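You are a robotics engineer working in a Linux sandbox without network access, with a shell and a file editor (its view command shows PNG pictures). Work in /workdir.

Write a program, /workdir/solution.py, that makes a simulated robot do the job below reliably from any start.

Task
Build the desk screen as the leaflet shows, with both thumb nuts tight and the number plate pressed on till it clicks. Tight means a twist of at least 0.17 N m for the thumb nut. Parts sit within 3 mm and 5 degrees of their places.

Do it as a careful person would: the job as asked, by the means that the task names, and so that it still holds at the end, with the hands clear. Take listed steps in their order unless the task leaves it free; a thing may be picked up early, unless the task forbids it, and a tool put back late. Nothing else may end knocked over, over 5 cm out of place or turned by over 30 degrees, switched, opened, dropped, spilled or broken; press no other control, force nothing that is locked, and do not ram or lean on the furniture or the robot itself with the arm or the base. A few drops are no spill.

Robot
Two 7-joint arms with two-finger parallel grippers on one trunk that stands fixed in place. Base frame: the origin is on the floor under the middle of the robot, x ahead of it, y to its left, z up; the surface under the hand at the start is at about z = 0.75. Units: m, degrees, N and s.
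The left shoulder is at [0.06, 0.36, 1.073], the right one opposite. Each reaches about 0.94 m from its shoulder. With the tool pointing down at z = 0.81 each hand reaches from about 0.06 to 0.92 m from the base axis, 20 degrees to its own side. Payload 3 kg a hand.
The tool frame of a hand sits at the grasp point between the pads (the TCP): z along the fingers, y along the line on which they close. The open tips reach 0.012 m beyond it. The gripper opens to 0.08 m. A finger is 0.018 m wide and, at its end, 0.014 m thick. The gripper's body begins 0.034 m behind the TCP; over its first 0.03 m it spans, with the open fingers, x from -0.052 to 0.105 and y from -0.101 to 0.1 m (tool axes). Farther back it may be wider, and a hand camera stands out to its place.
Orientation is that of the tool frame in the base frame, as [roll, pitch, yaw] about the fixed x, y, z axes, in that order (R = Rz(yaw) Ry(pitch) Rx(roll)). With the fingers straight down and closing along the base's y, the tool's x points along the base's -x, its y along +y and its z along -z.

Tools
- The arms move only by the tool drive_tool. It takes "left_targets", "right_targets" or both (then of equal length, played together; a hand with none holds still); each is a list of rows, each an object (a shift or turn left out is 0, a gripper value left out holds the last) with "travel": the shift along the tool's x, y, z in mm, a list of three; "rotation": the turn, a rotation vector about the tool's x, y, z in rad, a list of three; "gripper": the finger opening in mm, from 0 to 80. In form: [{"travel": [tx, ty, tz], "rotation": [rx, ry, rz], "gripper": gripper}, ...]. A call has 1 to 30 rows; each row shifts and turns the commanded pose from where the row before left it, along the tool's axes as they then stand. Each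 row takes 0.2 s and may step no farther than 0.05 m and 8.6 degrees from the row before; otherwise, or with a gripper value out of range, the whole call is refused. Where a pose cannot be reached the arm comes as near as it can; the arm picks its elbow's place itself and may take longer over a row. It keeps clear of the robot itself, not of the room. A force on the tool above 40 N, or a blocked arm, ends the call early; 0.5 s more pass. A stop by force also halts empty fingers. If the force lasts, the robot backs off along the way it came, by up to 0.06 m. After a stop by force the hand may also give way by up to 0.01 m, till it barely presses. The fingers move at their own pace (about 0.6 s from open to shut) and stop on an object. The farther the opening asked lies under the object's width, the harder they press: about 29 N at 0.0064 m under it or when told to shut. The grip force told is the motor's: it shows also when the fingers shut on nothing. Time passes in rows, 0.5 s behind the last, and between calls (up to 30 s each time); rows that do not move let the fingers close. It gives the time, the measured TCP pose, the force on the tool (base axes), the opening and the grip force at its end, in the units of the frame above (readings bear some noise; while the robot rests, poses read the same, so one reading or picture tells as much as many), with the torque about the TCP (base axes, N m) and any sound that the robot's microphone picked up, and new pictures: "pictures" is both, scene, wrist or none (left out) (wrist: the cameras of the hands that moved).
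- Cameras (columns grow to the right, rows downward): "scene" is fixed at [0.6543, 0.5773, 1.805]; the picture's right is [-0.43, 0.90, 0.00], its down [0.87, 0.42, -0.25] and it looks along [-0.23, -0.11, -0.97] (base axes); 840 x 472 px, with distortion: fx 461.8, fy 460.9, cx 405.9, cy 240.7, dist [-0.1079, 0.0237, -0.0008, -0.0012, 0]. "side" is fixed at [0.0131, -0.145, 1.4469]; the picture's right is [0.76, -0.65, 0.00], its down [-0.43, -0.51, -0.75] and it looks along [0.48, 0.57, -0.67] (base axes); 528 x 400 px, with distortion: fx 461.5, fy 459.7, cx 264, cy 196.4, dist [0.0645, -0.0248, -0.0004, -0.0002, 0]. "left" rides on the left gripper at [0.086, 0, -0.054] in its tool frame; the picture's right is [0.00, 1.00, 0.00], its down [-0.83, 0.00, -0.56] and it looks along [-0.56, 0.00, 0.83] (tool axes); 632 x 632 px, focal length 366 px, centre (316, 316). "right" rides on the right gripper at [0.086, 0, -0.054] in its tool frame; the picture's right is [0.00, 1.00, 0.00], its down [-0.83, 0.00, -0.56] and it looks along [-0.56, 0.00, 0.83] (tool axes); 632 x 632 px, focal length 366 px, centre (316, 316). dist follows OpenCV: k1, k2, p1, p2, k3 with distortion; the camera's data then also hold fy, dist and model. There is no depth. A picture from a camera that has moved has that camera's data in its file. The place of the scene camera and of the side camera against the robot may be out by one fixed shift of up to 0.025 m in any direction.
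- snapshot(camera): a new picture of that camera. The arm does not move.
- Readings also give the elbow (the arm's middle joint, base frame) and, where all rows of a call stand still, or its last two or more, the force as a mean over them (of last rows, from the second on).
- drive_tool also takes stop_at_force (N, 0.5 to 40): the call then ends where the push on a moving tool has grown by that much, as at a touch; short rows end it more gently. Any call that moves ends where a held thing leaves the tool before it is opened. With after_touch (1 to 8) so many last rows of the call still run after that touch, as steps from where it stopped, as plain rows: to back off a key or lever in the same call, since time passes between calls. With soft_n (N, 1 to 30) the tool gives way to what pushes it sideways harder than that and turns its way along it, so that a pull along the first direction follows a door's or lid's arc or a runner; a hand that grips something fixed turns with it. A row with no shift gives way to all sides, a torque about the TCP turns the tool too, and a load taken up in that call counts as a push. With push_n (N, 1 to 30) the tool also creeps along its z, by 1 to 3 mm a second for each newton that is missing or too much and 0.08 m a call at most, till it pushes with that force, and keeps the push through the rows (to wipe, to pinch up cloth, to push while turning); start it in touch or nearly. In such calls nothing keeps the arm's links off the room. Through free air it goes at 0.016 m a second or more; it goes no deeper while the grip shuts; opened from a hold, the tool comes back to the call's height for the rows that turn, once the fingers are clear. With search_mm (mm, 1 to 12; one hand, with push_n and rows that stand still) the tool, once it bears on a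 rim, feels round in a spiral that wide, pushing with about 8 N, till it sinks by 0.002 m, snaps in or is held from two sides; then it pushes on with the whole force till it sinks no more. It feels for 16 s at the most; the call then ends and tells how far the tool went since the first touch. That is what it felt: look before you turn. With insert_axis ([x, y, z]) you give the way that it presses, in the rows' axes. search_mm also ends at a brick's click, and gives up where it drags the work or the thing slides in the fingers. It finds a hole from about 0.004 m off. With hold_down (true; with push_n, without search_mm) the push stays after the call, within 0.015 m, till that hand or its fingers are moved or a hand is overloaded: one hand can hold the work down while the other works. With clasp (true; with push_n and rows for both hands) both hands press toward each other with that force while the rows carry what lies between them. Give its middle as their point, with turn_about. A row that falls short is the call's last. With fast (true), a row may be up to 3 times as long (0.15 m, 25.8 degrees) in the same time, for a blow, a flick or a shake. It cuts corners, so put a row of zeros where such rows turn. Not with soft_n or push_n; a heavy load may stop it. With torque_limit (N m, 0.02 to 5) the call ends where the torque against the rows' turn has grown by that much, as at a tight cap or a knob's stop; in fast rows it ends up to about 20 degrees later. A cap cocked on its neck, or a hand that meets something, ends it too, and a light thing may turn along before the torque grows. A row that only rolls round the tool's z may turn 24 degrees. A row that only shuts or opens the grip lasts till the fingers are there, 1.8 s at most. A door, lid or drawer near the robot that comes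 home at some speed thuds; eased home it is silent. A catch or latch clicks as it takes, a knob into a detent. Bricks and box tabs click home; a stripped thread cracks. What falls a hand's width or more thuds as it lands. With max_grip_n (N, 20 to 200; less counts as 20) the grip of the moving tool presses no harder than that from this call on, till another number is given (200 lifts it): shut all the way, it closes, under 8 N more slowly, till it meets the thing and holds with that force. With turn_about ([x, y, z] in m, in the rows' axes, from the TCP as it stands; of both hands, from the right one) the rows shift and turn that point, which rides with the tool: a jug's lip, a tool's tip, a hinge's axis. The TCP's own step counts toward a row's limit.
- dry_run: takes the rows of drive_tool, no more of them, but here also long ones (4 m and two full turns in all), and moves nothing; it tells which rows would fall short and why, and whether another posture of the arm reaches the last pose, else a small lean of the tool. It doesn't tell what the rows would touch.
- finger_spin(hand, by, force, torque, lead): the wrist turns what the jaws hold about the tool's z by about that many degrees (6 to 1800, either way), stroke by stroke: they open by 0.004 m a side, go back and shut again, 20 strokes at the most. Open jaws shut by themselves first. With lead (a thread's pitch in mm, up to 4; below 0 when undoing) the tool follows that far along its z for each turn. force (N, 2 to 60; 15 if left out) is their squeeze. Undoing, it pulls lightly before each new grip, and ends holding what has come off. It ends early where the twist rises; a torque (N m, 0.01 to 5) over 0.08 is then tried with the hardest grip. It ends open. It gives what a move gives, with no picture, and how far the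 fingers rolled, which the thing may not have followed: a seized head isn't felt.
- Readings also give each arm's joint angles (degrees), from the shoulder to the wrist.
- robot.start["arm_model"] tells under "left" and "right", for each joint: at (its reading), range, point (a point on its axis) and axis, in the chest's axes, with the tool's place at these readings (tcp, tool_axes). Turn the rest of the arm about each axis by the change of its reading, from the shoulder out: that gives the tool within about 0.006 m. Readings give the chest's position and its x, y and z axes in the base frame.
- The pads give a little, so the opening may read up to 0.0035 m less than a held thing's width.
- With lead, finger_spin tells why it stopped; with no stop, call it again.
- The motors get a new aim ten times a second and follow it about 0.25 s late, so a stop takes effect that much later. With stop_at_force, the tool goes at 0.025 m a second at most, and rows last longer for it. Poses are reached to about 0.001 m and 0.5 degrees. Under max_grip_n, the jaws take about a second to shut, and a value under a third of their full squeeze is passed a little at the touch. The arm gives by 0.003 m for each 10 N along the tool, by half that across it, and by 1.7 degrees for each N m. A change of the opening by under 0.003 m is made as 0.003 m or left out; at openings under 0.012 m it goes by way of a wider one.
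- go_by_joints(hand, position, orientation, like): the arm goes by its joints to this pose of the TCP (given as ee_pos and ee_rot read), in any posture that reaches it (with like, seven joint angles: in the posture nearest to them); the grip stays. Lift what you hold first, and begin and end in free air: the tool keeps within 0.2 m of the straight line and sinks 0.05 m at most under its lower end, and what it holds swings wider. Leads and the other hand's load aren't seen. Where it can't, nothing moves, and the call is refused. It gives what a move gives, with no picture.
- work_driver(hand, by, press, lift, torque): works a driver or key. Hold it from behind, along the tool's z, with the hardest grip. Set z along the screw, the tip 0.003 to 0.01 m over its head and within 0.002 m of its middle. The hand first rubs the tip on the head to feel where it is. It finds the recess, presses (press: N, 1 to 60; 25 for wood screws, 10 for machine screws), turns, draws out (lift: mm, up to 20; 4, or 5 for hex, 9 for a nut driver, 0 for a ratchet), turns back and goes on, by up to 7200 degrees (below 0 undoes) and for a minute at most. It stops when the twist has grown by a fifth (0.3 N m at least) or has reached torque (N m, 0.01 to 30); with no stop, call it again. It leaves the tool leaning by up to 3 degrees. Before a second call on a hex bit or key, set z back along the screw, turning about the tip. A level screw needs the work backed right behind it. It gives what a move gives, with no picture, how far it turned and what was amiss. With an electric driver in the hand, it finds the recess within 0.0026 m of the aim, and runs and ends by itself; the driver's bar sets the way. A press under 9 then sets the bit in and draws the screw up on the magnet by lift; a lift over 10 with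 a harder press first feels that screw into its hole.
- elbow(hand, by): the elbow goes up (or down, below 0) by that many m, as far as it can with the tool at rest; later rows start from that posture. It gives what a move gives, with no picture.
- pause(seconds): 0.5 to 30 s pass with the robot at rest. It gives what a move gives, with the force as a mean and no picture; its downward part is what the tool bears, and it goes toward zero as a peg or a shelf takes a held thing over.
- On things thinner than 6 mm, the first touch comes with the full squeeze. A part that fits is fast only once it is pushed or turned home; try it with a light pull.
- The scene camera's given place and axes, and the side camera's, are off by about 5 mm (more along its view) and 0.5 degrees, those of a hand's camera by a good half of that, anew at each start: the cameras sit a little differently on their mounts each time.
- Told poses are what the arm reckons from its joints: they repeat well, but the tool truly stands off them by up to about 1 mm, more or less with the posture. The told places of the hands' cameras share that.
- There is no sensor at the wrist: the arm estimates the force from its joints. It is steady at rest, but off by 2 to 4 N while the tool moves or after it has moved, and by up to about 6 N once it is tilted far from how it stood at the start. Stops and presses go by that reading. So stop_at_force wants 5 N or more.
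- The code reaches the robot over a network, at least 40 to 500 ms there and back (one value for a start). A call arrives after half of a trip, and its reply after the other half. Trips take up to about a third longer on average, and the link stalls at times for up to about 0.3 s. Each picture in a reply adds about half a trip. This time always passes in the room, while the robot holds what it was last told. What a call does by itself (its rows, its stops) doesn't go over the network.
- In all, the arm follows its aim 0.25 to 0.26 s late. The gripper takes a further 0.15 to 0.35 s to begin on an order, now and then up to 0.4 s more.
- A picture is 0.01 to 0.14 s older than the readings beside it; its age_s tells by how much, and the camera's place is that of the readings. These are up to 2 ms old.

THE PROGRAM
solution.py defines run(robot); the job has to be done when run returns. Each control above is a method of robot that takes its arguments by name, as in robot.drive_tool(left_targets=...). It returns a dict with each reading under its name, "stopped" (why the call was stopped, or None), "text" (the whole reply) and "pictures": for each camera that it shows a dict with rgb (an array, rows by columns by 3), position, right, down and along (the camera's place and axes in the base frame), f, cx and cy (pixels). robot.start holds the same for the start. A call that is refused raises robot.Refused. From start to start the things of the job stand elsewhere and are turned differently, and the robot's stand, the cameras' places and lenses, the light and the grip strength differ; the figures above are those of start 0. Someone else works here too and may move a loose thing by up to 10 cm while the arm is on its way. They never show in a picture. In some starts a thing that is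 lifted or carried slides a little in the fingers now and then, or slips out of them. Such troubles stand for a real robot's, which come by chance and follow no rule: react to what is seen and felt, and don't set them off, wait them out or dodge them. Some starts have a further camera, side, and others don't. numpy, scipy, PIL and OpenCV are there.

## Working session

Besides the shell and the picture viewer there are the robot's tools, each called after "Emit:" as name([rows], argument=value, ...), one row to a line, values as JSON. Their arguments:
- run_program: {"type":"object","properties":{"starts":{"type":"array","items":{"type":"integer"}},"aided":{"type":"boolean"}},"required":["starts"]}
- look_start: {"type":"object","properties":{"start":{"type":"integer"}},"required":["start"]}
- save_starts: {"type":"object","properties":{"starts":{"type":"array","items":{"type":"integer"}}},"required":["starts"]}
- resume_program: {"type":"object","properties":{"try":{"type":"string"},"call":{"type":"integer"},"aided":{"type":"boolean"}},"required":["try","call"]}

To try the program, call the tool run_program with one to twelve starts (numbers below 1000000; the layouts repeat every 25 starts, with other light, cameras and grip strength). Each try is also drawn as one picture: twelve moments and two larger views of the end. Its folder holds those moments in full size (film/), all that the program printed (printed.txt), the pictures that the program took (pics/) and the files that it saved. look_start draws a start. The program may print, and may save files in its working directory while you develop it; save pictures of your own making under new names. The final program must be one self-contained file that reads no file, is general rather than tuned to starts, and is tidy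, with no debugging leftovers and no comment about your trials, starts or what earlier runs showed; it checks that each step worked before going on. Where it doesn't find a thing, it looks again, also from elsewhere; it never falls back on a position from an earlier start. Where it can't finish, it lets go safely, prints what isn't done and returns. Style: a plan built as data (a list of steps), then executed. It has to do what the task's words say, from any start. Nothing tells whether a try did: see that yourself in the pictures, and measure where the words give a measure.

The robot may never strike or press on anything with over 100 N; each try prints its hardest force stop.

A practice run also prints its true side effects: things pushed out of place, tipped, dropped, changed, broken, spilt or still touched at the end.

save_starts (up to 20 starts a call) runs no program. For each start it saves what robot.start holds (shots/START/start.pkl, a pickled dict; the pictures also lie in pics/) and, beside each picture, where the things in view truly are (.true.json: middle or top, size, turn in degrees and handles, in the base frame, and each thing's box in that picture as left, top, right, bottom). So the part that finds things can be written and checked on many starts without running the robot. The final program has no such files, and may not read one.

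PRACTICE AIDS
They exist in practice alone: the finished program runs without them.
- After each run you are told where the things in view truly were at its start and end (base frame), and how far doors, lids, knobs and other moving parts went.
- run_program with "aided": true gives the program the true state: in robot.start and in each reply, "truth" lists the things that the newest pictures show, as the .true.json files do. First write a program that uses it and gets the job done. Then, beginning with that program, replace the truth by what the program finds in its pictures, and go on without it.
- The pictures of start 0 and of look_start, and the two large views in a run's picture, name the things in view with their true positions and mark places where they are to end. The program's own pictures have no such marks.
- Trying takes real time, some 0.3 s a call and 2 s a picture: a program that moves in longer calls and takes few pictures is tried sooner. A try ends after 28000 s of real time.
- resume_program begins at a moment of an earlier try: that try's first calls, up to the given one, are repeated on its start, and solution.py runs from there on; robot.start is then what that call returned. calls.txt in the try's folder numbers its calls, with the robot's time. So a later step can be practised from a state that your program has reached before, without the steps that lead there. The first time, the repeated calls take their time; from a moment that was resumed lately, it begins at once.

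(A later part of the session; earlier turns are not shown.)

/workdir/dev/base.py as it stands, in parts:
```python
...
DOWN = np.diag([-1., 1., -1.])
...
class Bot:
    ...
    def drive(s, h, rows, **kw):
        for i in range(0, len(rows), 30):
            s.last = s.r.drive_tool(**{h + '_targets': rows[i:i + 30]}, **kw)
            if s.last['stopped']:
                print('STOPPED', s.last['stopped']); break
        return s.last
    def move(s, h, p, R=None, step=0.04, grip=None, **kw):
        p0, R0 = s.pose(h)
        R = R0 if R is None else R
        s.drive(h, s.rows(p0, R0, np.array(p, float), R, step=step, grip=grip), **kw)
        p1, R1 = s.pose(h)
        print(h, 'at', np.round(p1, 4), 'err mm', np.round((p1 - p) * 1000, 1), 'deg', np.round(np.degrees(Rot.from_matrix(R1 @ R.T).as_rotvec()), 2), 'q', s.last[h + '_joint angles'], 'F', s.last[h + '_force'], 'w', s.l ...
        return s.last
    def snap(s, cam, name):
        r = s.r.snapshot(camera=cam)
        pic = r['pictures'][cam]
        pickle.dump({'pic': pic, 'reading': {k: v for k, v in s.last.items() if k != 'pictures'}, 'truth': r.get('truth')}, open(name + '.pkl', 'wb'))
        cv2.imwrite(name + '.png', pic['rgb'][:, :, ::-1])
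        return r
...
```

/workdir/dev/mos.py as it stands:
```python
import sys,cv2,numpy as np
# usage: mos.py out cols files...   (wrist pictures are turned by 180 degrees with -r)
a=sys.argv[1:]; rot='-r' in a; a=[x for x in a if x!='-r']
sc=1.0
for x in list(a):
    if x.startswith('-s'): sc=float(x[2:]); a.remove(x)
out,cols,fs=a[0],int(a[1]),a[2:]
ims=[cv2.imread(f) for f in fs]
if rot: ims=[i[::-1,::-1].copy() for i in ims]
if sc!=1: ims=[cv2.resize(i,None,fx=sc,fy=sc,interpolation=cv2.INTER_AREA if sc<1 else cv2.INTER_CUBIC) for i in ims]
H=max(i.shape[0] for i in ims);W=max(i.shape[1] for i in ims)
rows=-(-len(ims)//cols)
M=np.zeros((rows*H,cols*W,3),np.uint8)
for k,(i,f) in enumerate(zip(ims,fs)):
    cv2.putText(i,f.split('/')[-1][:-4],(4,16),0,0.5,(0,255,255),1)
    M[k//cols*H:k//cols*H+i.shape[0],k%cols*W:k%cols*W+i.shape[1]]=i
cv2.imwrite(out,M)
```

View /workdir/dev/m.png

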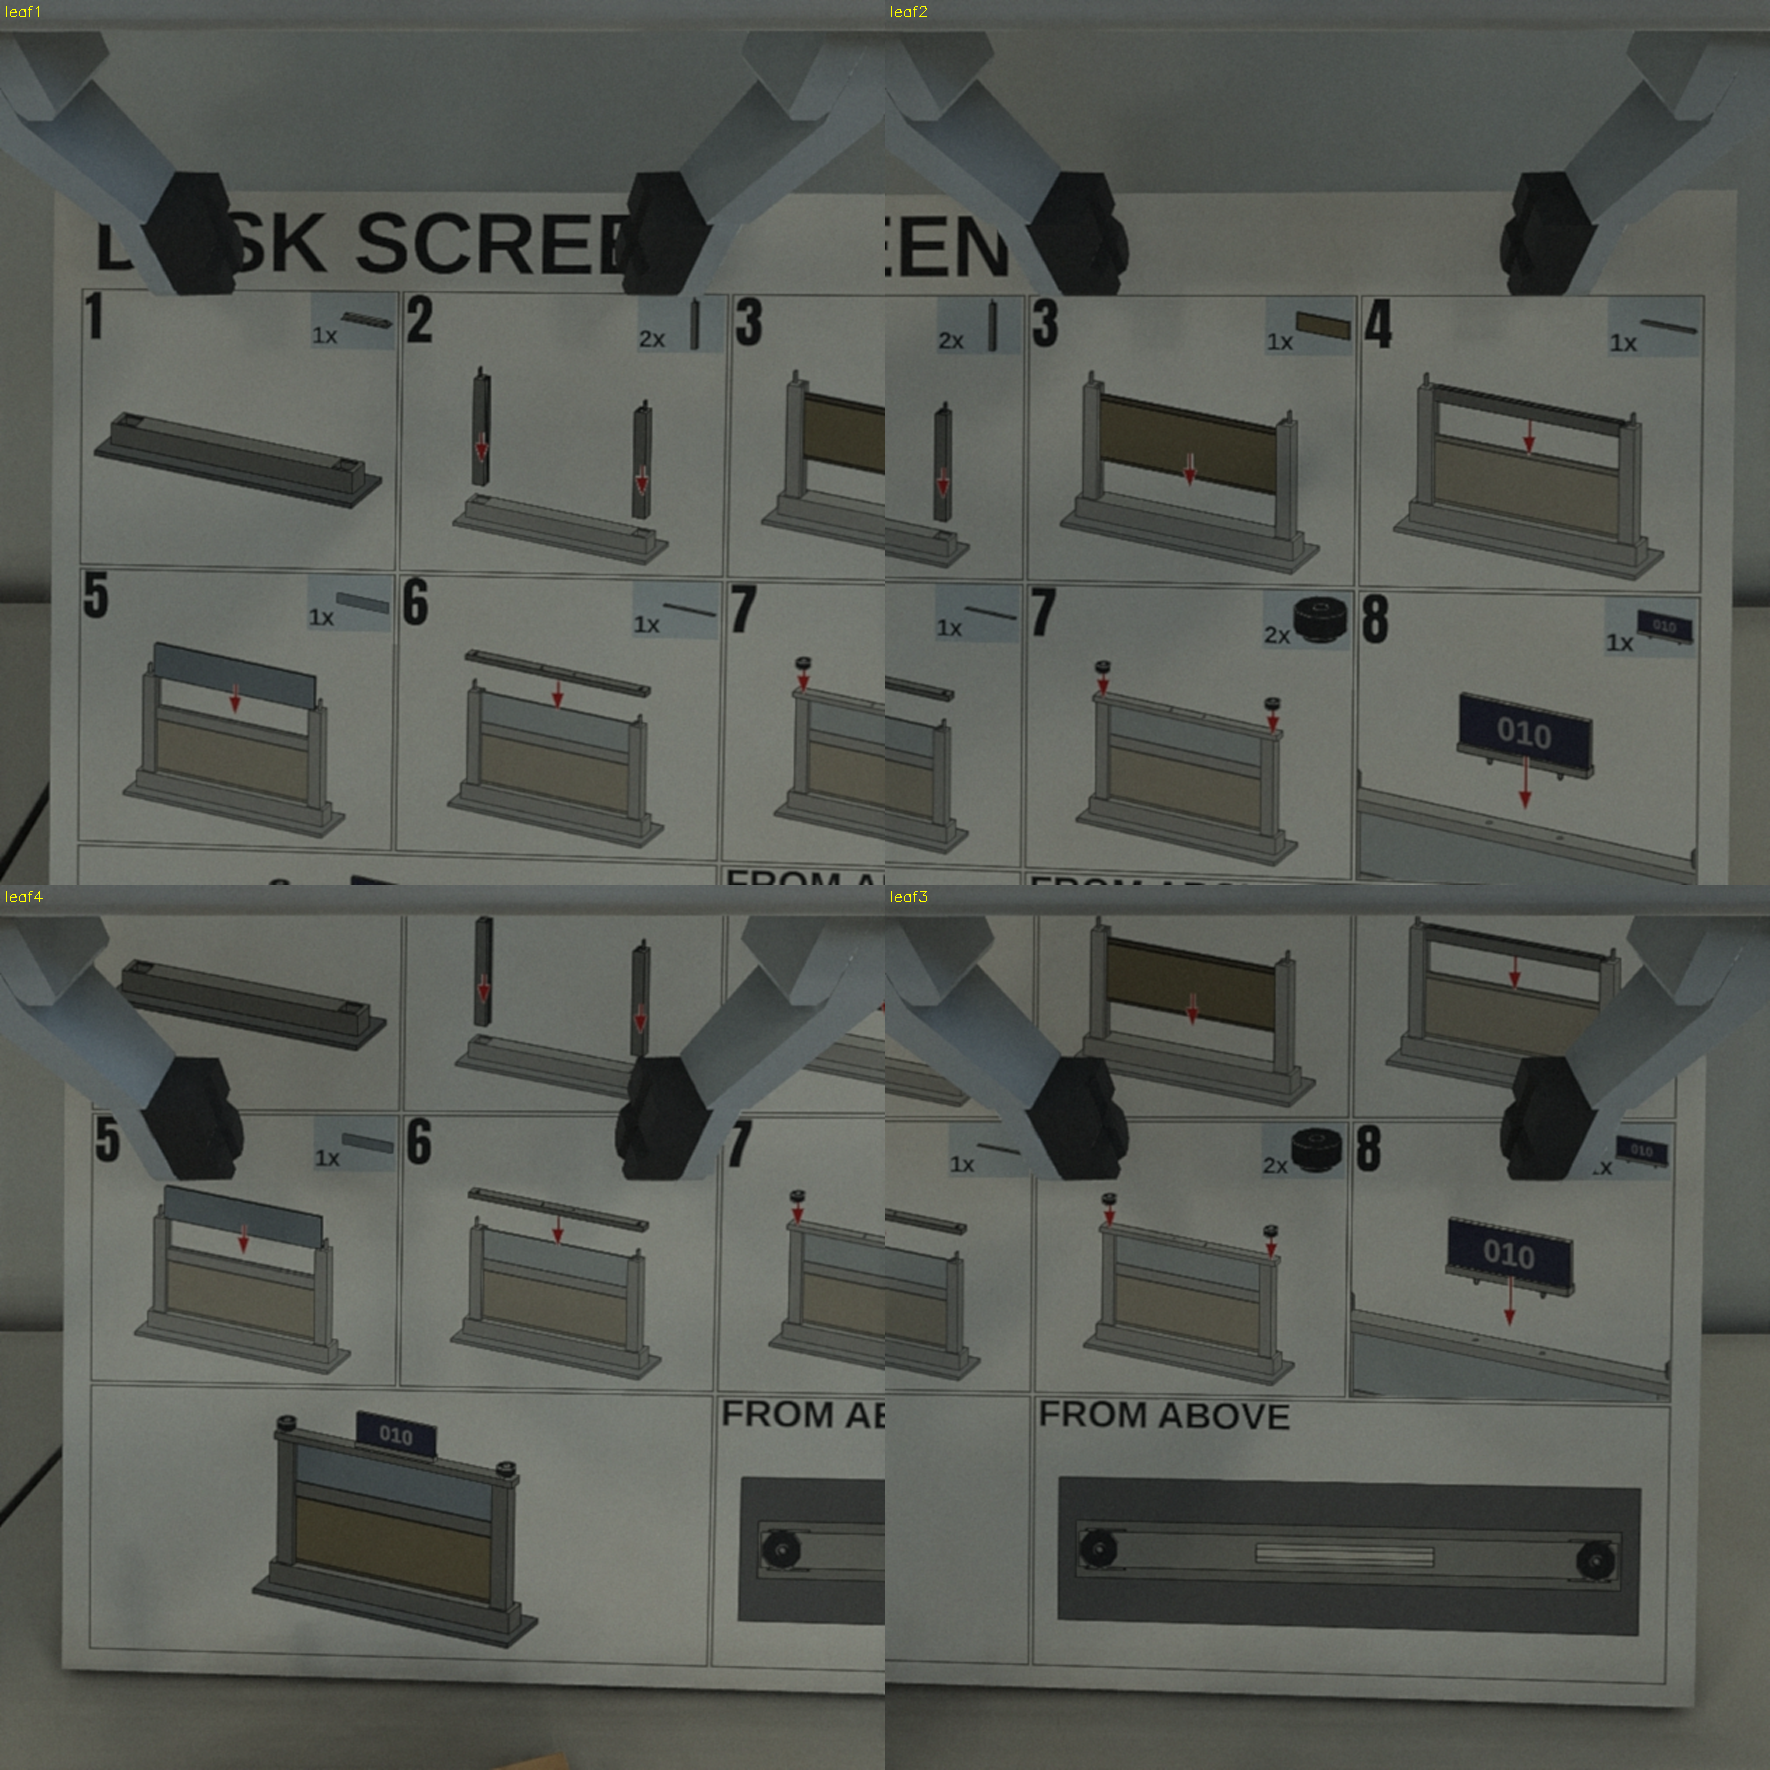

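View /workdir/dev/m2.png

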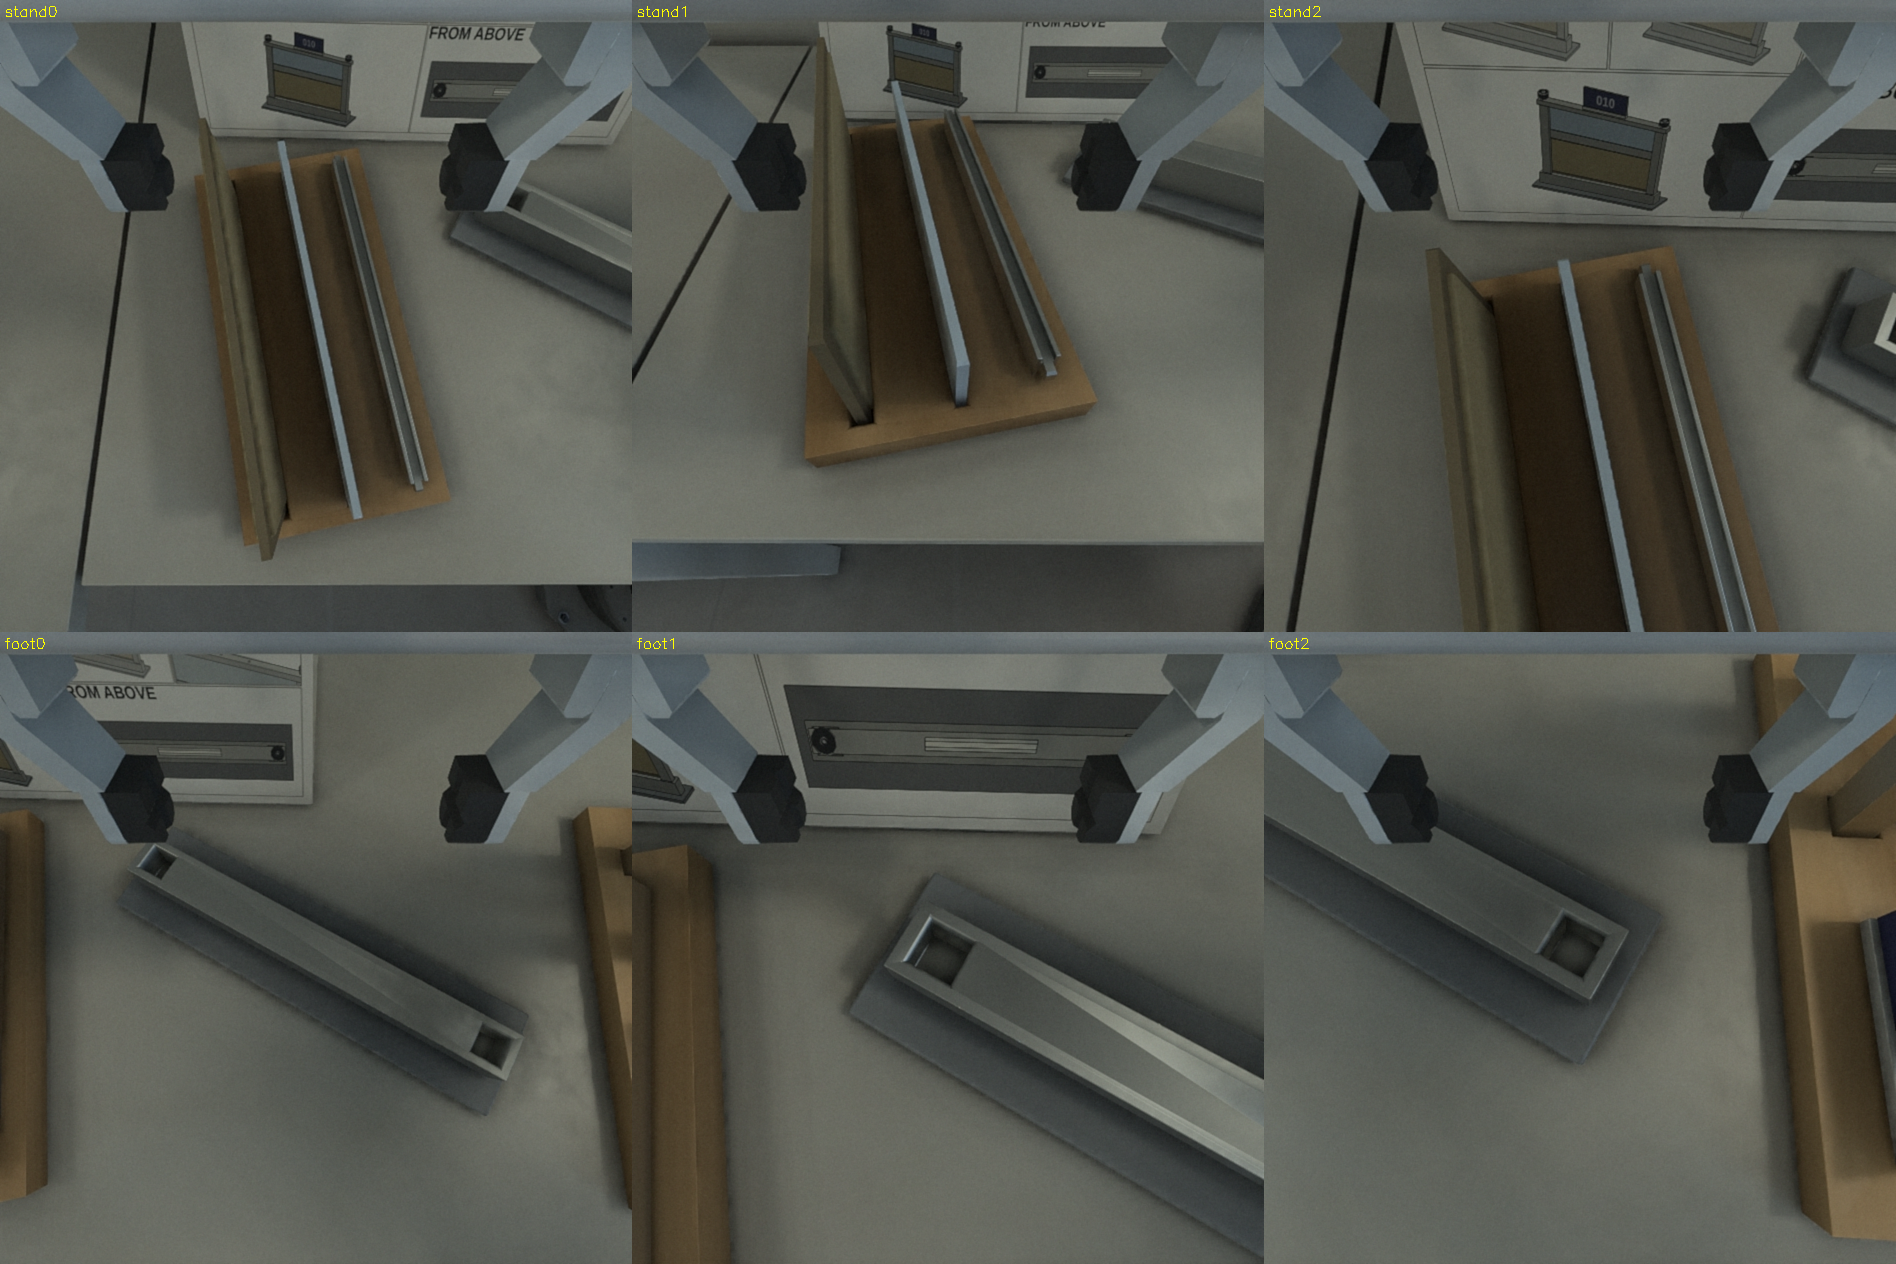

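View /workdir/dev/m3.png

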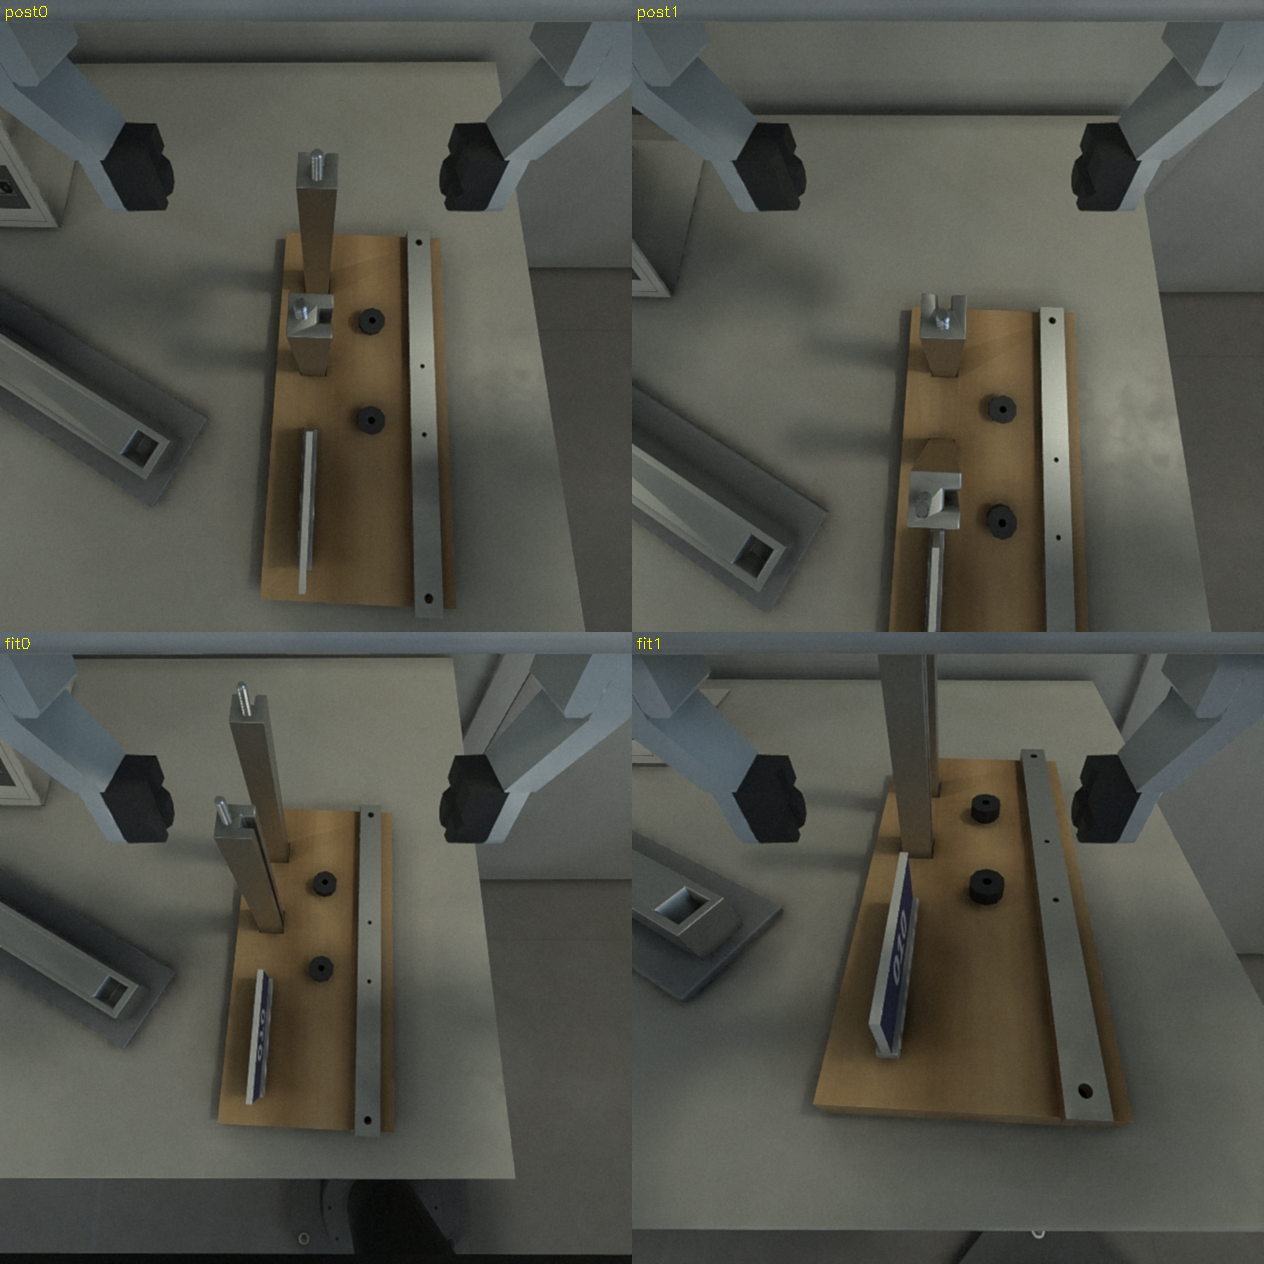

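```bash
cd /workdir; head -c 700 runs/003_start0/printed.txt; echo; grep -n "^\[" runs/003_start0/printed.txt | cut -c1-400 | tail -1; python3 -c "
import pickle
for n in ['post0','fit1','foot1']:
    d=pickle.load(open(f'runs/003_start0/{n}.pkl','rb'))
    print({k:v for k,v in d['pic'].items() if k!='rgb'})
    print(d['reading']['left_ee_pos'],d['reading']['left_ee_rot'])
print(list(d['reading']))
print(d['truth'][:2])
"
cat > dev/e2.py <<'E'
def run(robot):
    b = Bot(robot)
    h = 'left'
    b.move(h, [0.45, 0.45, 1.05], DOWN)
    def show(tag):
        print(tag, b.last['clock'], b.last[h+'_ee_pos'], b.last[h+'_ee_rot'], b.last[h+'_force'], b.last[h+'_ft_torque'])
    for i in range(3):
        b.drive(h, [{}]); show('zero')
    b.last = robot.pause(seconds=2); show('pause')
    for d in (0.3, 0.3, 0.3, 0.3, -0.3, -0.3, -0.3, -0.3, 1, 1, -1, -1):
        b.drive(h, [{'travel': [0, d, 0]}]); show('y%+.1f' % d)
    for d in (0.3, 0.3, 0.3, -0.3, -0.3, -0.3, 1, -1):
        b.drive(h, [{'travel': [d, 0, 0]}]); show('x%+.1f' % d)
    for d in (0.2, 0.2, -0.2, -0.2):
        b.drive(h, [{'rotation': [np.radians(d), 0, 0]}]); show('rx%+.1f' % d)
    for d in (0.2, 0.2, -0.2, -0.2):
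        b.drive(h, [{'rotation': [0, 0, np.radians(d)]}]); show('rz%+.1f' % d)
    b.drive(h, [{'travel': [0, 40, 0]}]*3); show('y+120')
    b.drive(h, [{}]); show('zero')
    b.drive(h, [{'travel': [0, -40, 0]}]*3 + [{}]*3); show('y-120 + rest')
    b.drive(h, [{}]); show('zero')
    b.drive(h, [{'travel': [0, 0, 10]}]*10); show('z+100')
    b.drive(h, [{'travel': [0, 0, -10]}]*10); show('z-100')
    b.drive(h, [{'travel': [0, 0, 10]}]*10, stop_at_force=8); show('z+100 slow')
    b.drive(h, [{'travel': [0, 0, -10]}]*10); show('z-100')
    r = robot.dry_run(left_targets=[{'travel': [-600, 0, 0]}, {'rotation': [0, 0, 3]}])
    print(r)
    for w in (80, 60, 40, 20, 10, 0):
        b.drive(h, [{'gripper': w}]); print(w, b.last['clock'], b.last[h+'_grip_width'], b.last[h+'_finger_force'])
        b.snap(h, 'fing%d' % w)
E
cat dev/base.py dev/e2.py > solution.py
```

```text
[{'name': 'screen foot', 'centre': [0.499, 0.481, 0.769], 'size': [0.36, 0.09, 0.038], 'yaw': 60.0, 'tilt': 0, 'foot_top_z': [0.75, 0.788]}, {'name': 'grooved post', 'centre': [0.501, 0.201, 0.862], 'size': [0.022, 0.022, 0.215], 'yaw': -93.0, 'tilt': 0, 'foot_top_z': [0.754, 0.969]}, {'name': 'grooved post', 'centre': [0.581, 0.198, 0.862], 'size': [0.022, 0.022, 0.215], 'yaw': -3.0, 'tilt': 0, 'foot_top_z': [0.754, 0.969]}, {'name': 'pin board', 'centre': [0.453, 0.842, 0.804], 'size': [0.291, 0.012, 0.1], 'yaw': 11.0, 'tilt': 0, 'foot_top_z': [0.754, 0.854]}, {'name': 'joining rail', 'centre': [0.473, 0.739, 0.782], 'size': [0.291, 0.013, 0.02], 'yaw': 11.0, 'tilt': 0, 'foot_top_z': [0.77
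2:['Refused', 'start']
{'position': array([0.4583, 0.2007, 1.1157]), 'right': array([0.0018, 1.    , 0.0044]), 'down': array([ 0.9687, -0.0028,  0.248 ]), 'along': array([ 0.2481,  0.0038, -0.9687]), 'f': 365.5, 'cx': 316.0, 'cy': 316.0, 'age_s': 0.091}
[0.5211, 0.2009, 1.0353] [179.8, -19.9, -180.0]
{'position': array([0.273 , 0.1799, 0.9659]), 'right': array([-0.002 ,  1.    , -0.0023]), 'down': array([0.8282, 0.003 , 0.5605]), 'along': array([ 5.604e-01, -7.000e-04, -8.282e-01]), 'f': 365.5, 'cx': 316.0, 'cy': 316.0, 'age_s': 0.103}
[0.3586, 0.18, 0.9117] [-179.8, -0.2, -179.9]
{'position': array([0.5363, 0.6124, 0.9429]), 'right': array([ 0.0052,  1.    , -0.0074]), 'down': array([ 0.969 , -0.0032,  0.2471]), 'along': array([ 0.247 , -0.0084, -0.969 ]), 'f': 365.5, 'cx': 316.0, 'cy': 316.0, 'age_s': 0.09}
[0.5987, 0.6113, 0.8627] [-179.4, -20.0, 179.5]
['stopped', 'text', 'clock', 'left_ee_pos', 'left_ee_rot', 'left_force', 'left_ft_torque', 'left_grip_width', 'left_finger_force', 'left_joint angles', 'left_elbow', 'right_ee_pos', 'right_ee_rot', 'right_force', 'right_ft_torque', 'right_grip_width', 'right_finger_force', 'right_joint angles', 'right_elbow', "left joints allow a turn about the tool's z of", 'chest position', 'chest axes', 'truth']
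[{'name': 'screen foot', 'centre': [0.499, 0.481, 0.769], 'size': [0.36, 0.09, 0.038], 'yaw': 60.0, 'tilt': 0, 'foot_top_z': [0.75, 0.788]}, {'name': 'grooved post', 'centre': [0.501, 0.201, 0.862], 'size': [0.022, 0.022, 0.215], 'yaw': -93.0, 'tilt': 0, 'foot_top_z': [0.754, 0.969]}]
```

Emit:
run_program(starts=[0])

```text
start 0: the program ran to its end; ended at 52 s after 54 calls; force stops 0; side effects: none; picture: runs/004_start0/film.png
truly, at the start (base frame, m): screen foot middle [0.499, 0.481, 0.769], turned 60.0 degrees; grooved post middle [0.501, 0.201, 0.862], turned -93.0 degrees; grooved post middle [0.581, 0.198, 0.862], turned -3.0 degrees; pin board middle [0.453, 0.842, 0.804], turned 11.0 degrees; joining rail middle [0.473, 0.739, 0.782], turned 11.0 degrees; frosted pane middle [0.464, 0.788, 0.787], turned 11.0 degrees; top rail middle [0.466, 0.103, 0.777], turned -3.0 degrees; thumb nut middle [0.448, 0.151, 0.779], turned -93.0 degrees; thumb nut middle [0.538, 0.146, 0.78], turned -93.0 degrees; number plate middle [0.386, 0.207, 0.792], turned -3.0 degrees; fittings board middle [0.469, 0.158, 0.761], turned -93.0 degrees; light switch rocker middle [0.885, 0.15, 1.193], turned to 7.0 degrees (shut -7.0, open 7.0); panel stand middle [0.463, 0.793, 0.761], turned -79.0 degrees
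truly, at the end (base frame, m): screen foot middle [0.499, 0.481, 0.769], turned 60.0 degrees; grooved post middle [0.501, 0.201, 0.862], turned -93.0 degrees; grooved post middle [0.581, 0.198, 0.862], turned -3.0 degrees; pin board middle [0.453, 0.842, 0.804], turned 11.0 degrees; joining rail middle [0.473, 0.739, 0.782], turned 11.0 degrees; frosted pane middle [0.464, 0.788, 0.787], turned 11.0 degrees; top rail middle [0.466, 0.103, 0.777], turned -3.0 degrees; thumb nut middle [0.448, 0.151, 0.779], turned -93.0 degrees; thumb nut middle [0.538, 0.146, 0.78], turned -93.0 degrees; number plate middle [0.386, 0.207, 0.792], turned -3.0 degrees; fittings board middle [0.469, 0.158, 0.761], turned -93.0 degrees; light switch rocker middle [0.885, 0.15, 1.193], turned to 7.0 degrees (shut -7.0, open 7.0); screen leaflet middle [0.754, 0.69, 0.883], turned -91.0 degrees; panel stand middle [0.463, 0.793, 0.761], turned -79.0 degrees
truly, parts that move: light switch rocker turns from -7 (shut) to 7 (open) degrees: 7 at the start, 7 to 7 on the way, 7 at the end
+0.3 17.4 [0.4497, 0.4501, 1.05] [180.0, 0.0, -180.0] [0.6, 0.9, -0.4] [0.04, -0.16, 0.06]
x-0.3 18.1 [0.4497, 0.4501, 1.05] [180.0, 0.0, -180.0] [0.6, 0.9, -0.2] [0.05, -0.16, 0.05]
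x-0.3 18.9 [0.4497, 0.4501, 1.05] [180.0, 0.0, -180.0] [0.5, 0.9, -0.2] [0.04, -0.17, 0.05]
x-0.3 19.6 [0.4497, 0.4501, 1.05] [180.0, 0.0, -180.0] [0.6, 0.9, -0.2] [0.04, -0.17, 0.05]
x+1.0 20.4 [0.4497, 0.4501, 1.05] [180.0, 0.0, -180.0] [0.6, 0.9, -0.2] [0.05, -0.17, 0.06]
x-1.0 21.1 [0.4497, 0.4501, 1.05] [180.0, 0.0, -180.0] [0.5, 0.8, -0.3] [0.05, -0.17, 0.06]
rx+0.2 21.9 [0.4497, 0.4501, 1.05] [180.0, 0.0, -180.0] [0.6, 0.8, -0.3] [0.06, -0.16, 0.05]
rx+0.2 22.7 [0.4497, 0.4501, 1.05] [-179.5, 0.3, -180.0] [0.4, 0.6, -0.1] [-0.02, -0.12, 0.06]
rx-0.2 23.4 [0.4497, 0.4501, 1.05] [180.0, 0.0, 180.0] [0.3, 1.1, 0.0] [-0.05, -0.16, 0.04]
rx-0.2 24.2 [0.4497, 0.4501, 1.05] [180.0, 0.0, 180.0] [0.2, 1.1, 0.0] [-0.05, -0.16, 0.04]
rz+0.2 24.9 [0.4497, 0.4501, 1.05] [180.0, 0.0, 180.0] [0.3, 1.1, 0.0] [-0.05, -0.16, 0.04]
rz+0.2 25.7 [0.4497, 0.4501, 1.05] [180.0, 0.0, 179.5] [0.4, 1.1, 0.1] [-0.03, -0.15, 0.06]
rz-0.2 26.4 [0.4497, 0.4501, 1.05] [180.0, 0.0, 179.5] [0.4, 1.1, 0.1] [-0.03, -0.15, 0.07]
rz-0.2 27.2 [0.4497, 0.4501, 1.05] [180.0, 0.0, 180.0] [0.6, 1.2, 0.3] [-0.04, -0.19, 0.02]
y+120 29.1 [0.4499, 0.5694, 1.0499] [180.0, 0.0, 180.0] [-0.4, -0.6, 1.0] [0.25, -0.04, 0.07]
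zero 30.6 [0.4503, 0.5707, 1.0498] [180.0, 0.0, 180.0] [-0.7, -1.1, 0.7] [0.24, -0.11, 0.14]
y-120 + rest 32.4 [0.4498, 0.4503, 1.0498] [180.0, 0.0, 180.0] [0.2, 0.5, 0.8] [0.22, 0.08, -0.05]
zero 33.1 [0.4498, 0.4503, 1.0498] [180.0, 0.0, 180.0] [0.2, 0.5, 0.8] [0.22, 0.08, -0.04]
z+100 35.7 [0.4496, 0.4501, 0.9497] [180.0, 0.0, 180.0] [0.0, 0.5, 2.1] [0.02, 0.01, 0.15]
z-100 38.2 [0.4497, 0.4503, 1.0496] [180.0, 0.1, 180.0] [0.7, 0.5, -1.1] [0.0, 0.16, -0.15]
z+100 slow 42.8 [0.4501, 0.4505, 0.95] [180.0, 0.0, 180.0] [0.8, 1.0, 1.5] [-0.17, -0.18, 0.13]
z-100 45.4 [0.4502, 0.4506, 1.0503] [180.0, 0.0, 180.0] [-0.4, 0.4, -0.8] [0.05, -0.16, 0.03]
{'stopped': None, 'text': 'left hand would fall short: row 1, 2 (row 1: the arm is stretched; short by 0.211 m and 0.0 degrees; no clear posture reaches the last pose from here)', 'left hand would fall short': 'row 1, 2 (row 1: the arm is stretched; short by 0.211 m and 0.0 degrees; no clear posture reaches the last pose from here)', 'pictures': {}}
80 46.2 0.0801 0.0
60 47.4 0.06 0.1
40 48.7 0.0399 0.3
20 50.0 0.0201 0.1
10 51.2 0.01 0.0
0 52.3 0.0 22.5
```

```bash
cd /workdir; head -24 runs/004_start0/printed.txt | cut -c1-120; cd runs/004_start0;  python3 ../../dev/mos.py ../../dev/m.png 3 -r fing80.png fing40.png fing10.png
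```

```text
left at [0.45   0.45   1.0503] err mm [0.  0.  0.3] deg [ 0.1  0.1 -0. ] q [-22.1, -24.6, 8.8, 147.0, 4.2, 57.6, -16.4] 
zero 1.9 [0.4501, 0.4501, 1.0498] [180.0, 0.0, -180.0] [0.7, 0.3, 0.4] [0.0, -0.09, 0.03]
zero 2.7 [0.4501, 0.4501, 1.0498] [180.0, 0.0, -180.0] [0.6, 0.3, 0.5] [0.0, -0.09, 0.02]
zero 3.4 [0.4501, 0.4501, 1.0498] [180.0, 0.0, -180.0] [0.7, 0.2, 0.4] [0.0, -0.09, 0.03]
pause 6.0 [0.4501, 0.4501, 1.0498] [180.0, 0.0, -180.0] [0.7, 0.2, 0.3] [0.01, -0.09, 0.03]
y+0.3 6.8 [0.4501, 0.4501, 1.0498] [180.0, 0.0, -180.0] [0.8, 0.3, 0.4] [-0.01, -0.08, 0.03]
y+0.3 7.5 [0.4501, 0.4501, 1.0498] [180.0, 0.0, -180.0] [0.8, 0.3, 0.4] [0.0, -0.08, 0.02]
y+0.3 8.3 [0.4496, 0.4511, 1.05] [180.0, 0.0, -180.0] [0.9, 0.1, 0.3] [0.0, -0.05, 0.04]
y+0.3 9.0 [0.4496, 0.451, 1.05] [180.0, 0.0, -180.0] [0.8, 0.2, 0.3] [-0.01, -0.07, 0.04]
y-0.3 9.8 [0.4496, 0.451, 1.05] [180.0, 0.0, -180.0] [0.9, 0.2, 0.3] [0.0, -0.06, 0.04]
y-0.3 10.5 [0.4496, 0.451, 1.05] [180.0, 0.0, -180.0] [0.9, 0.3, 0.3] [-0.02, -0.06, 0.04]
y-0.3 11.3 [0.45, 0.4503, 1.0498] [180.0, 0.0, -180.0] [0.5, 0.6, 0.3] [0.01, -0.13, 0.05]
y-0.3 12.1 [0.45, 0.4503, 1.0498] [180.0, 0.0, -180.0] [0.4, 0.6, 0.1] [0.02, -0.13, 0.05]
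y+1.0 12.8 [0.4495, 0.4513, 1.0499] [180.0, 0.0, -180.0] [0.6, 0.1, -0.1] [0.04, -0.14, 0.04]
y+1.0 13.6 [0.4497, 0.4524, 1.0501] [180.0, 0.0, -180.0] [0.6, 0.0, -0.2] [0.12, -0.16, 0.05]
y-1.0 14.3 [0.45, 0.4514, 1.0499] [180.0, 0.0, -180.0] [0.3, 0.5, -0.2] [0.08, -0.14, 0.03]
y-1.0 15.1 [0.4504, 0.4504, 1.0499] [180.0, 0.0, -180.0] [0.2, 0.5, -0.3] [0.08, -0.19, 0.02]
x+0.3 15.8 [0.4496, 0.45, 1.05] [180.0, 0.0, -180.0] [0.5, 0.8, -0.3] [0.06, -0.17, 0.06]
x+0.3 16.6 [0.4497, 0.4501, 1.05] [180.0, 0.0, -180.0] [0.5, 0.9, -0.4] [0.05, -0.17, 0.05]
x+0.3 17.4 [0.4497, 0.4501, 1.05] [180.0, 0.0, -180.0] [0.6, 0.9, -0.4] [0.04, -0.16, 0.06]
x-0.3 18.1 [0.4497, 0.4501, 1.05] [180.0, 0.0, -180.0] [0.6, 0.9, -0.2] [0.05, -0.16, 0.05]
x-0.3 18.9 [0.4497, 0.4501, 1.05] [180.0, 0.0, -180.0] [0.5, 0.9, -0.2] [0.04, -0.17, 0.05]
x-0.3 19.6 [0.4497, 0.4501, 1.05] [180.0, 0.0, -180.0] [0.6, 0.9, -0.2] [0.04, -0.17, 0.05]
x+1.0 20.4 [0.4497, 0.4501, 1.05] [180.0, 0.0, -180.0] [0.6, 0.9, -0.2] [0.05, -0.17, 0.06]
```

View /workdir/dev/m.png

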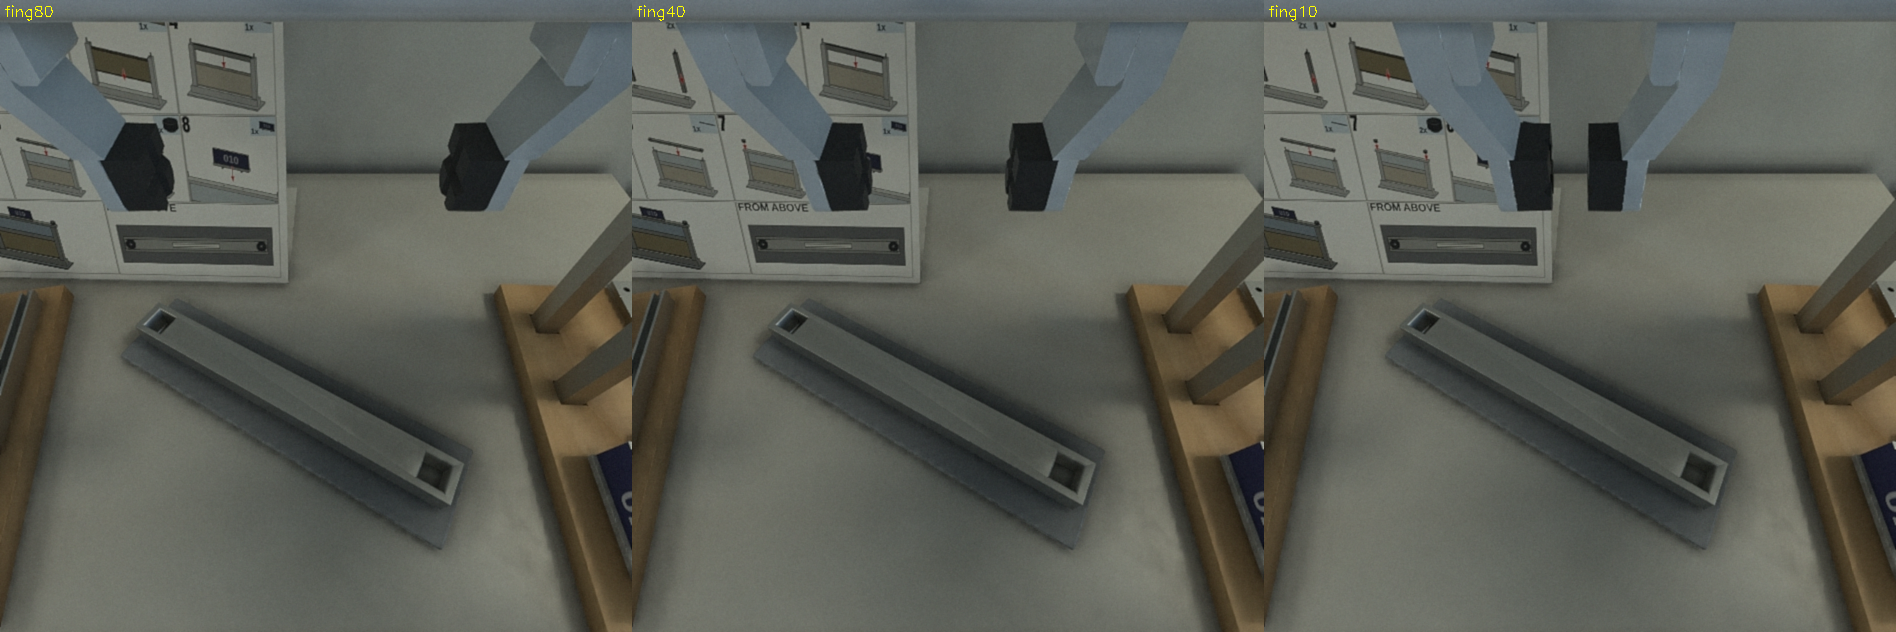

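```bash
cd /workdir; cat > dev/base.py <<'E'
import numpy as np, cv2, pickle
from scipy.spatial.transform import Rotation as Rot

def rpy(r): return Rot.from_euler('xyz', r, degrees=True).as_matrix()
def Rz(a): return Rot.from_euler('z', a, degrees=True).as_matrix()
def Ry(a): return Rot.from_euler('y', a, degrees=True).as_matrix()
def Rx(a): return Rot.from_euler('x', a, degrees=True).as_matrix()
DOWN = np.diag([-1., 1., -1.])
CAM_AT = np.array([0.086, 0, -0.054])
CAM_DIR = np.array([-0.5633, 0, 0.8263])
def ori(yaw, pitch=0): return Rz(yaw) @ Ry(pitch) @ DOWN

class Bot:
    def __init__(s, robot):
        s.r = robot; s.last = robot.start; s.n = 0
        s.cmd = {h: s.pose(h) for h in ('left', 'right')}
    def pose(s, h):
        return np.array(s.last[h + '_ee_pos']), rpy(s.last[h + '_ee_rot'])
    def rows(s, p0, R0, p1, R1, step=0.04, turn=7.5, grip=None):
        rv = Rot.from_matrix(R0.T @ R1).as_rotvec()
        n = int(max(1, np.ceil(np.linalg.norm(p1 - p0) / step), np.ceil(np.degrees(np.linalg.norm(rv)) / turn)))
        out = []
        for i in range(n):
            R = R0 @ Rot.from_rotvec(rv * i / n).as_matrix()
            row = {'travel': (R.T @ (p1 - p0) / n * 1000).tolist(), 'rotation': (rv / n).tolist()}
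            if grip is not None: row['gripper'] = grip
            out.append(row)
        return out
    def drive(s, h, rows, **kw):
        for i in range(0, len(rows), 30):
            s.last = s.r.drive_tool(**{h + '_targets': rows[i:i + 30]}, **kw)
            if s.last['stopped']:
                print('STOPPED', s.last['stopped']); s.cmd[h] = s.pose(h); break
        extra = [l for l in s.last['text'].split('\n') if not l.startswith(('left_', 'right_', 'chest', 'clock', 'left joints', 'right joints'))]
        if extra: print('   TEXT', extra)
        return s.last
    def move(s, h, p, R=None, step=0.04, grip=None, rest=3, **kw):
        p0, R0 = s.cmd[h]
        R = R0 if R is None else R
        p = np.array(p, float)
        s.cmd[h] = p, R
        s.drive(h, s.rows(p0, R0, p, R, step=step, grip=grip) + [{}] * rest, **kw)
        p1, R1 = s.pose(h)
        if np.linalg.norm(p1 - p) > 0.004 or kw: s.cmd[h] = (p1, R1) if np.linalg.norm(p1 - p) > 0.004 else s.cmd[h]
        print(h[0], np.round(p1, 4), 'err', np.round((p1 - p) * 1000, 1), np.round(np.degrees(Rot.from_matrix(R1 @ R.T).as_rotvec()), 1), 'q', np.round(s.last[h + '_joint angles']).astype(int), 'F', s.last[h + '_force'], 'w', s.last[h + '_grip_width'])
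        return s.last
    def grip(s, h, w, **kw):
        s.drive(h, [{'gripper': w}], **kw); print('grip', w, s.last[h + '_grip_width'], s.last[h + '_finger_force'], s.last[h + '_force'])
    def snap(s, cam, name):
        r = s.r.snapshot(camera=cam)
        pic = r['pictures'][cam]
        pickle.dump({'pic': pic, 'cam': cam, 'reading': {k: v for k, v in s.last.items() if k != 'pictures'}, 'truth': r.get('truth')}, open(name + '.pkl', 'wb'))
        cv2.imwrite(name + '.png', pic['rgb'][:, :, ::-1])
        return r
    def look(s, h, target, dist, R, name, up=None):
        cam = np.array(target) - R @ CAM_DIR * dist
        if up:
            s.move(h, [*s.cmd[h][0][:2], up], rest=0)
            s.move(h, [*(cam - R @ CAM_AT)[:2], up], R, rest=0)
        s.move(h, cam - R @ CAM_AT, R)
        return s.snap(h, name)
E
cat > dev/e3.py <<'E'
def run(robot):
    b = Bot(robot); h = 'left'
    b.move('right', [0.35, -0.3, 1.15], DOWN)
    F = np.array([0.499, 0.481, 0.788]); u = Rz(60)[:, 0]
    for i, (y, p) in enumerate([(-120, 0), (-60, 20), (0, 0), (60, 25), (110, 0)]):
        b.look(h, F, 0.3, ori(y, p), f'foot_{i}')
    S = F + 0.15 * u
    for i, (y, p) in enumerate([(110, 25), (60, 25), (15, 10), (-30, 25), (-120, 25)]):
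        b.look(h, S, 0.16, ori(y, p), f'sockA_{i}')
    b.move(h, [0.5, 0.5, 1.06], ori(-30))
    S = F - 0.15 * u
    for i, (y, p) in enumerate([(-120, 25), (-30, 25), (15, 10)]):
        b.look(h, S, 0.16, ori(y, p), f'sockB_{i}')
    b.move(h, [0.42, 0.35, 1.08], ori(0))
    for k, P in enumerate(([0.501, 0.201, 0.95], [0.581, 0.198, 0.95])):
        for i, (y, p) in enumerate([(-130, 0), (-93, 25), (-3, 25), (40, 0), (87, 25), (87, -15)][::1 - 2 * k]):
            b.look(h, P, 0.15, ori(y, p), f'post{k}_{i}')
    b.move(h, [0.5, 0.2, 1.08], ori(-90))
    for i, (y, p) in enumerate([(-93, 20), (-3, 20), (87, 20)]):
        b.look(h, [0.469, 0.158, 0.8], 0.34, ori(y, p), f'fit_{i}')
    b.look(h, [0.42, 0.17, 0.79], 0.17, ori(87, 0), 'plate_0', up=1.05)
    b.look(h, [0.40, 0.17, 0.79], 0.19, ori(87, -25), 'plate_1')
    b.look(h, [0.35, 0.17, 0.79], 0.17, ori(-3, 20), 'plate_2')
    b.look(h, [0.37, 0.207, 0.80], 0.17, ori(-93, -5), 'plate_3', up=1.0)
    b.move(h, [0.35, 0.25, 1.08])
    b.move(h, [0.45, 0.7, 1.08], ori(0))
    C = np.array([0.463, 0.793, 0.79]); u = Rz(11)[:, 0]
    for i, (y, p) in enumerate([(-79, 20), (11, 20), (101, 0)]):
        b.look(h, C, 0.3, ori(y, p), f'stand_{i}')
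    for i, (y, p) in enumerate([(101, 0), (60, 0), (11, 25), (11, -20), (-40, 0)]):
        b.look(h, C - 0.14 * u + [0, 0, 0.02], 0.19, ori(y, p), f'standend_{i}')
    b.look(h, C - 0.145 * u + [0, -0.05, 0.0], 0.14, ori(11, 0), 'hrail_0')
    b.look(h, C - 0.145 * u + [0, -0.05, 0.0], 0.14, ori(30, -20), 'hrail_1')
    b.move(h, [0.4, 0.75, 1.0], ori(11))
    for i, (y, p) in enumerate([(11, 25), (90, 0)]):
        b.look(h, C + 0.13 * u + [0, 0, 0.02], 0.19, ori(y, p), f'standfar_{i}')
E
cat dev/base.py dev/e3.py > solution.py
```

```text
(no output)
```

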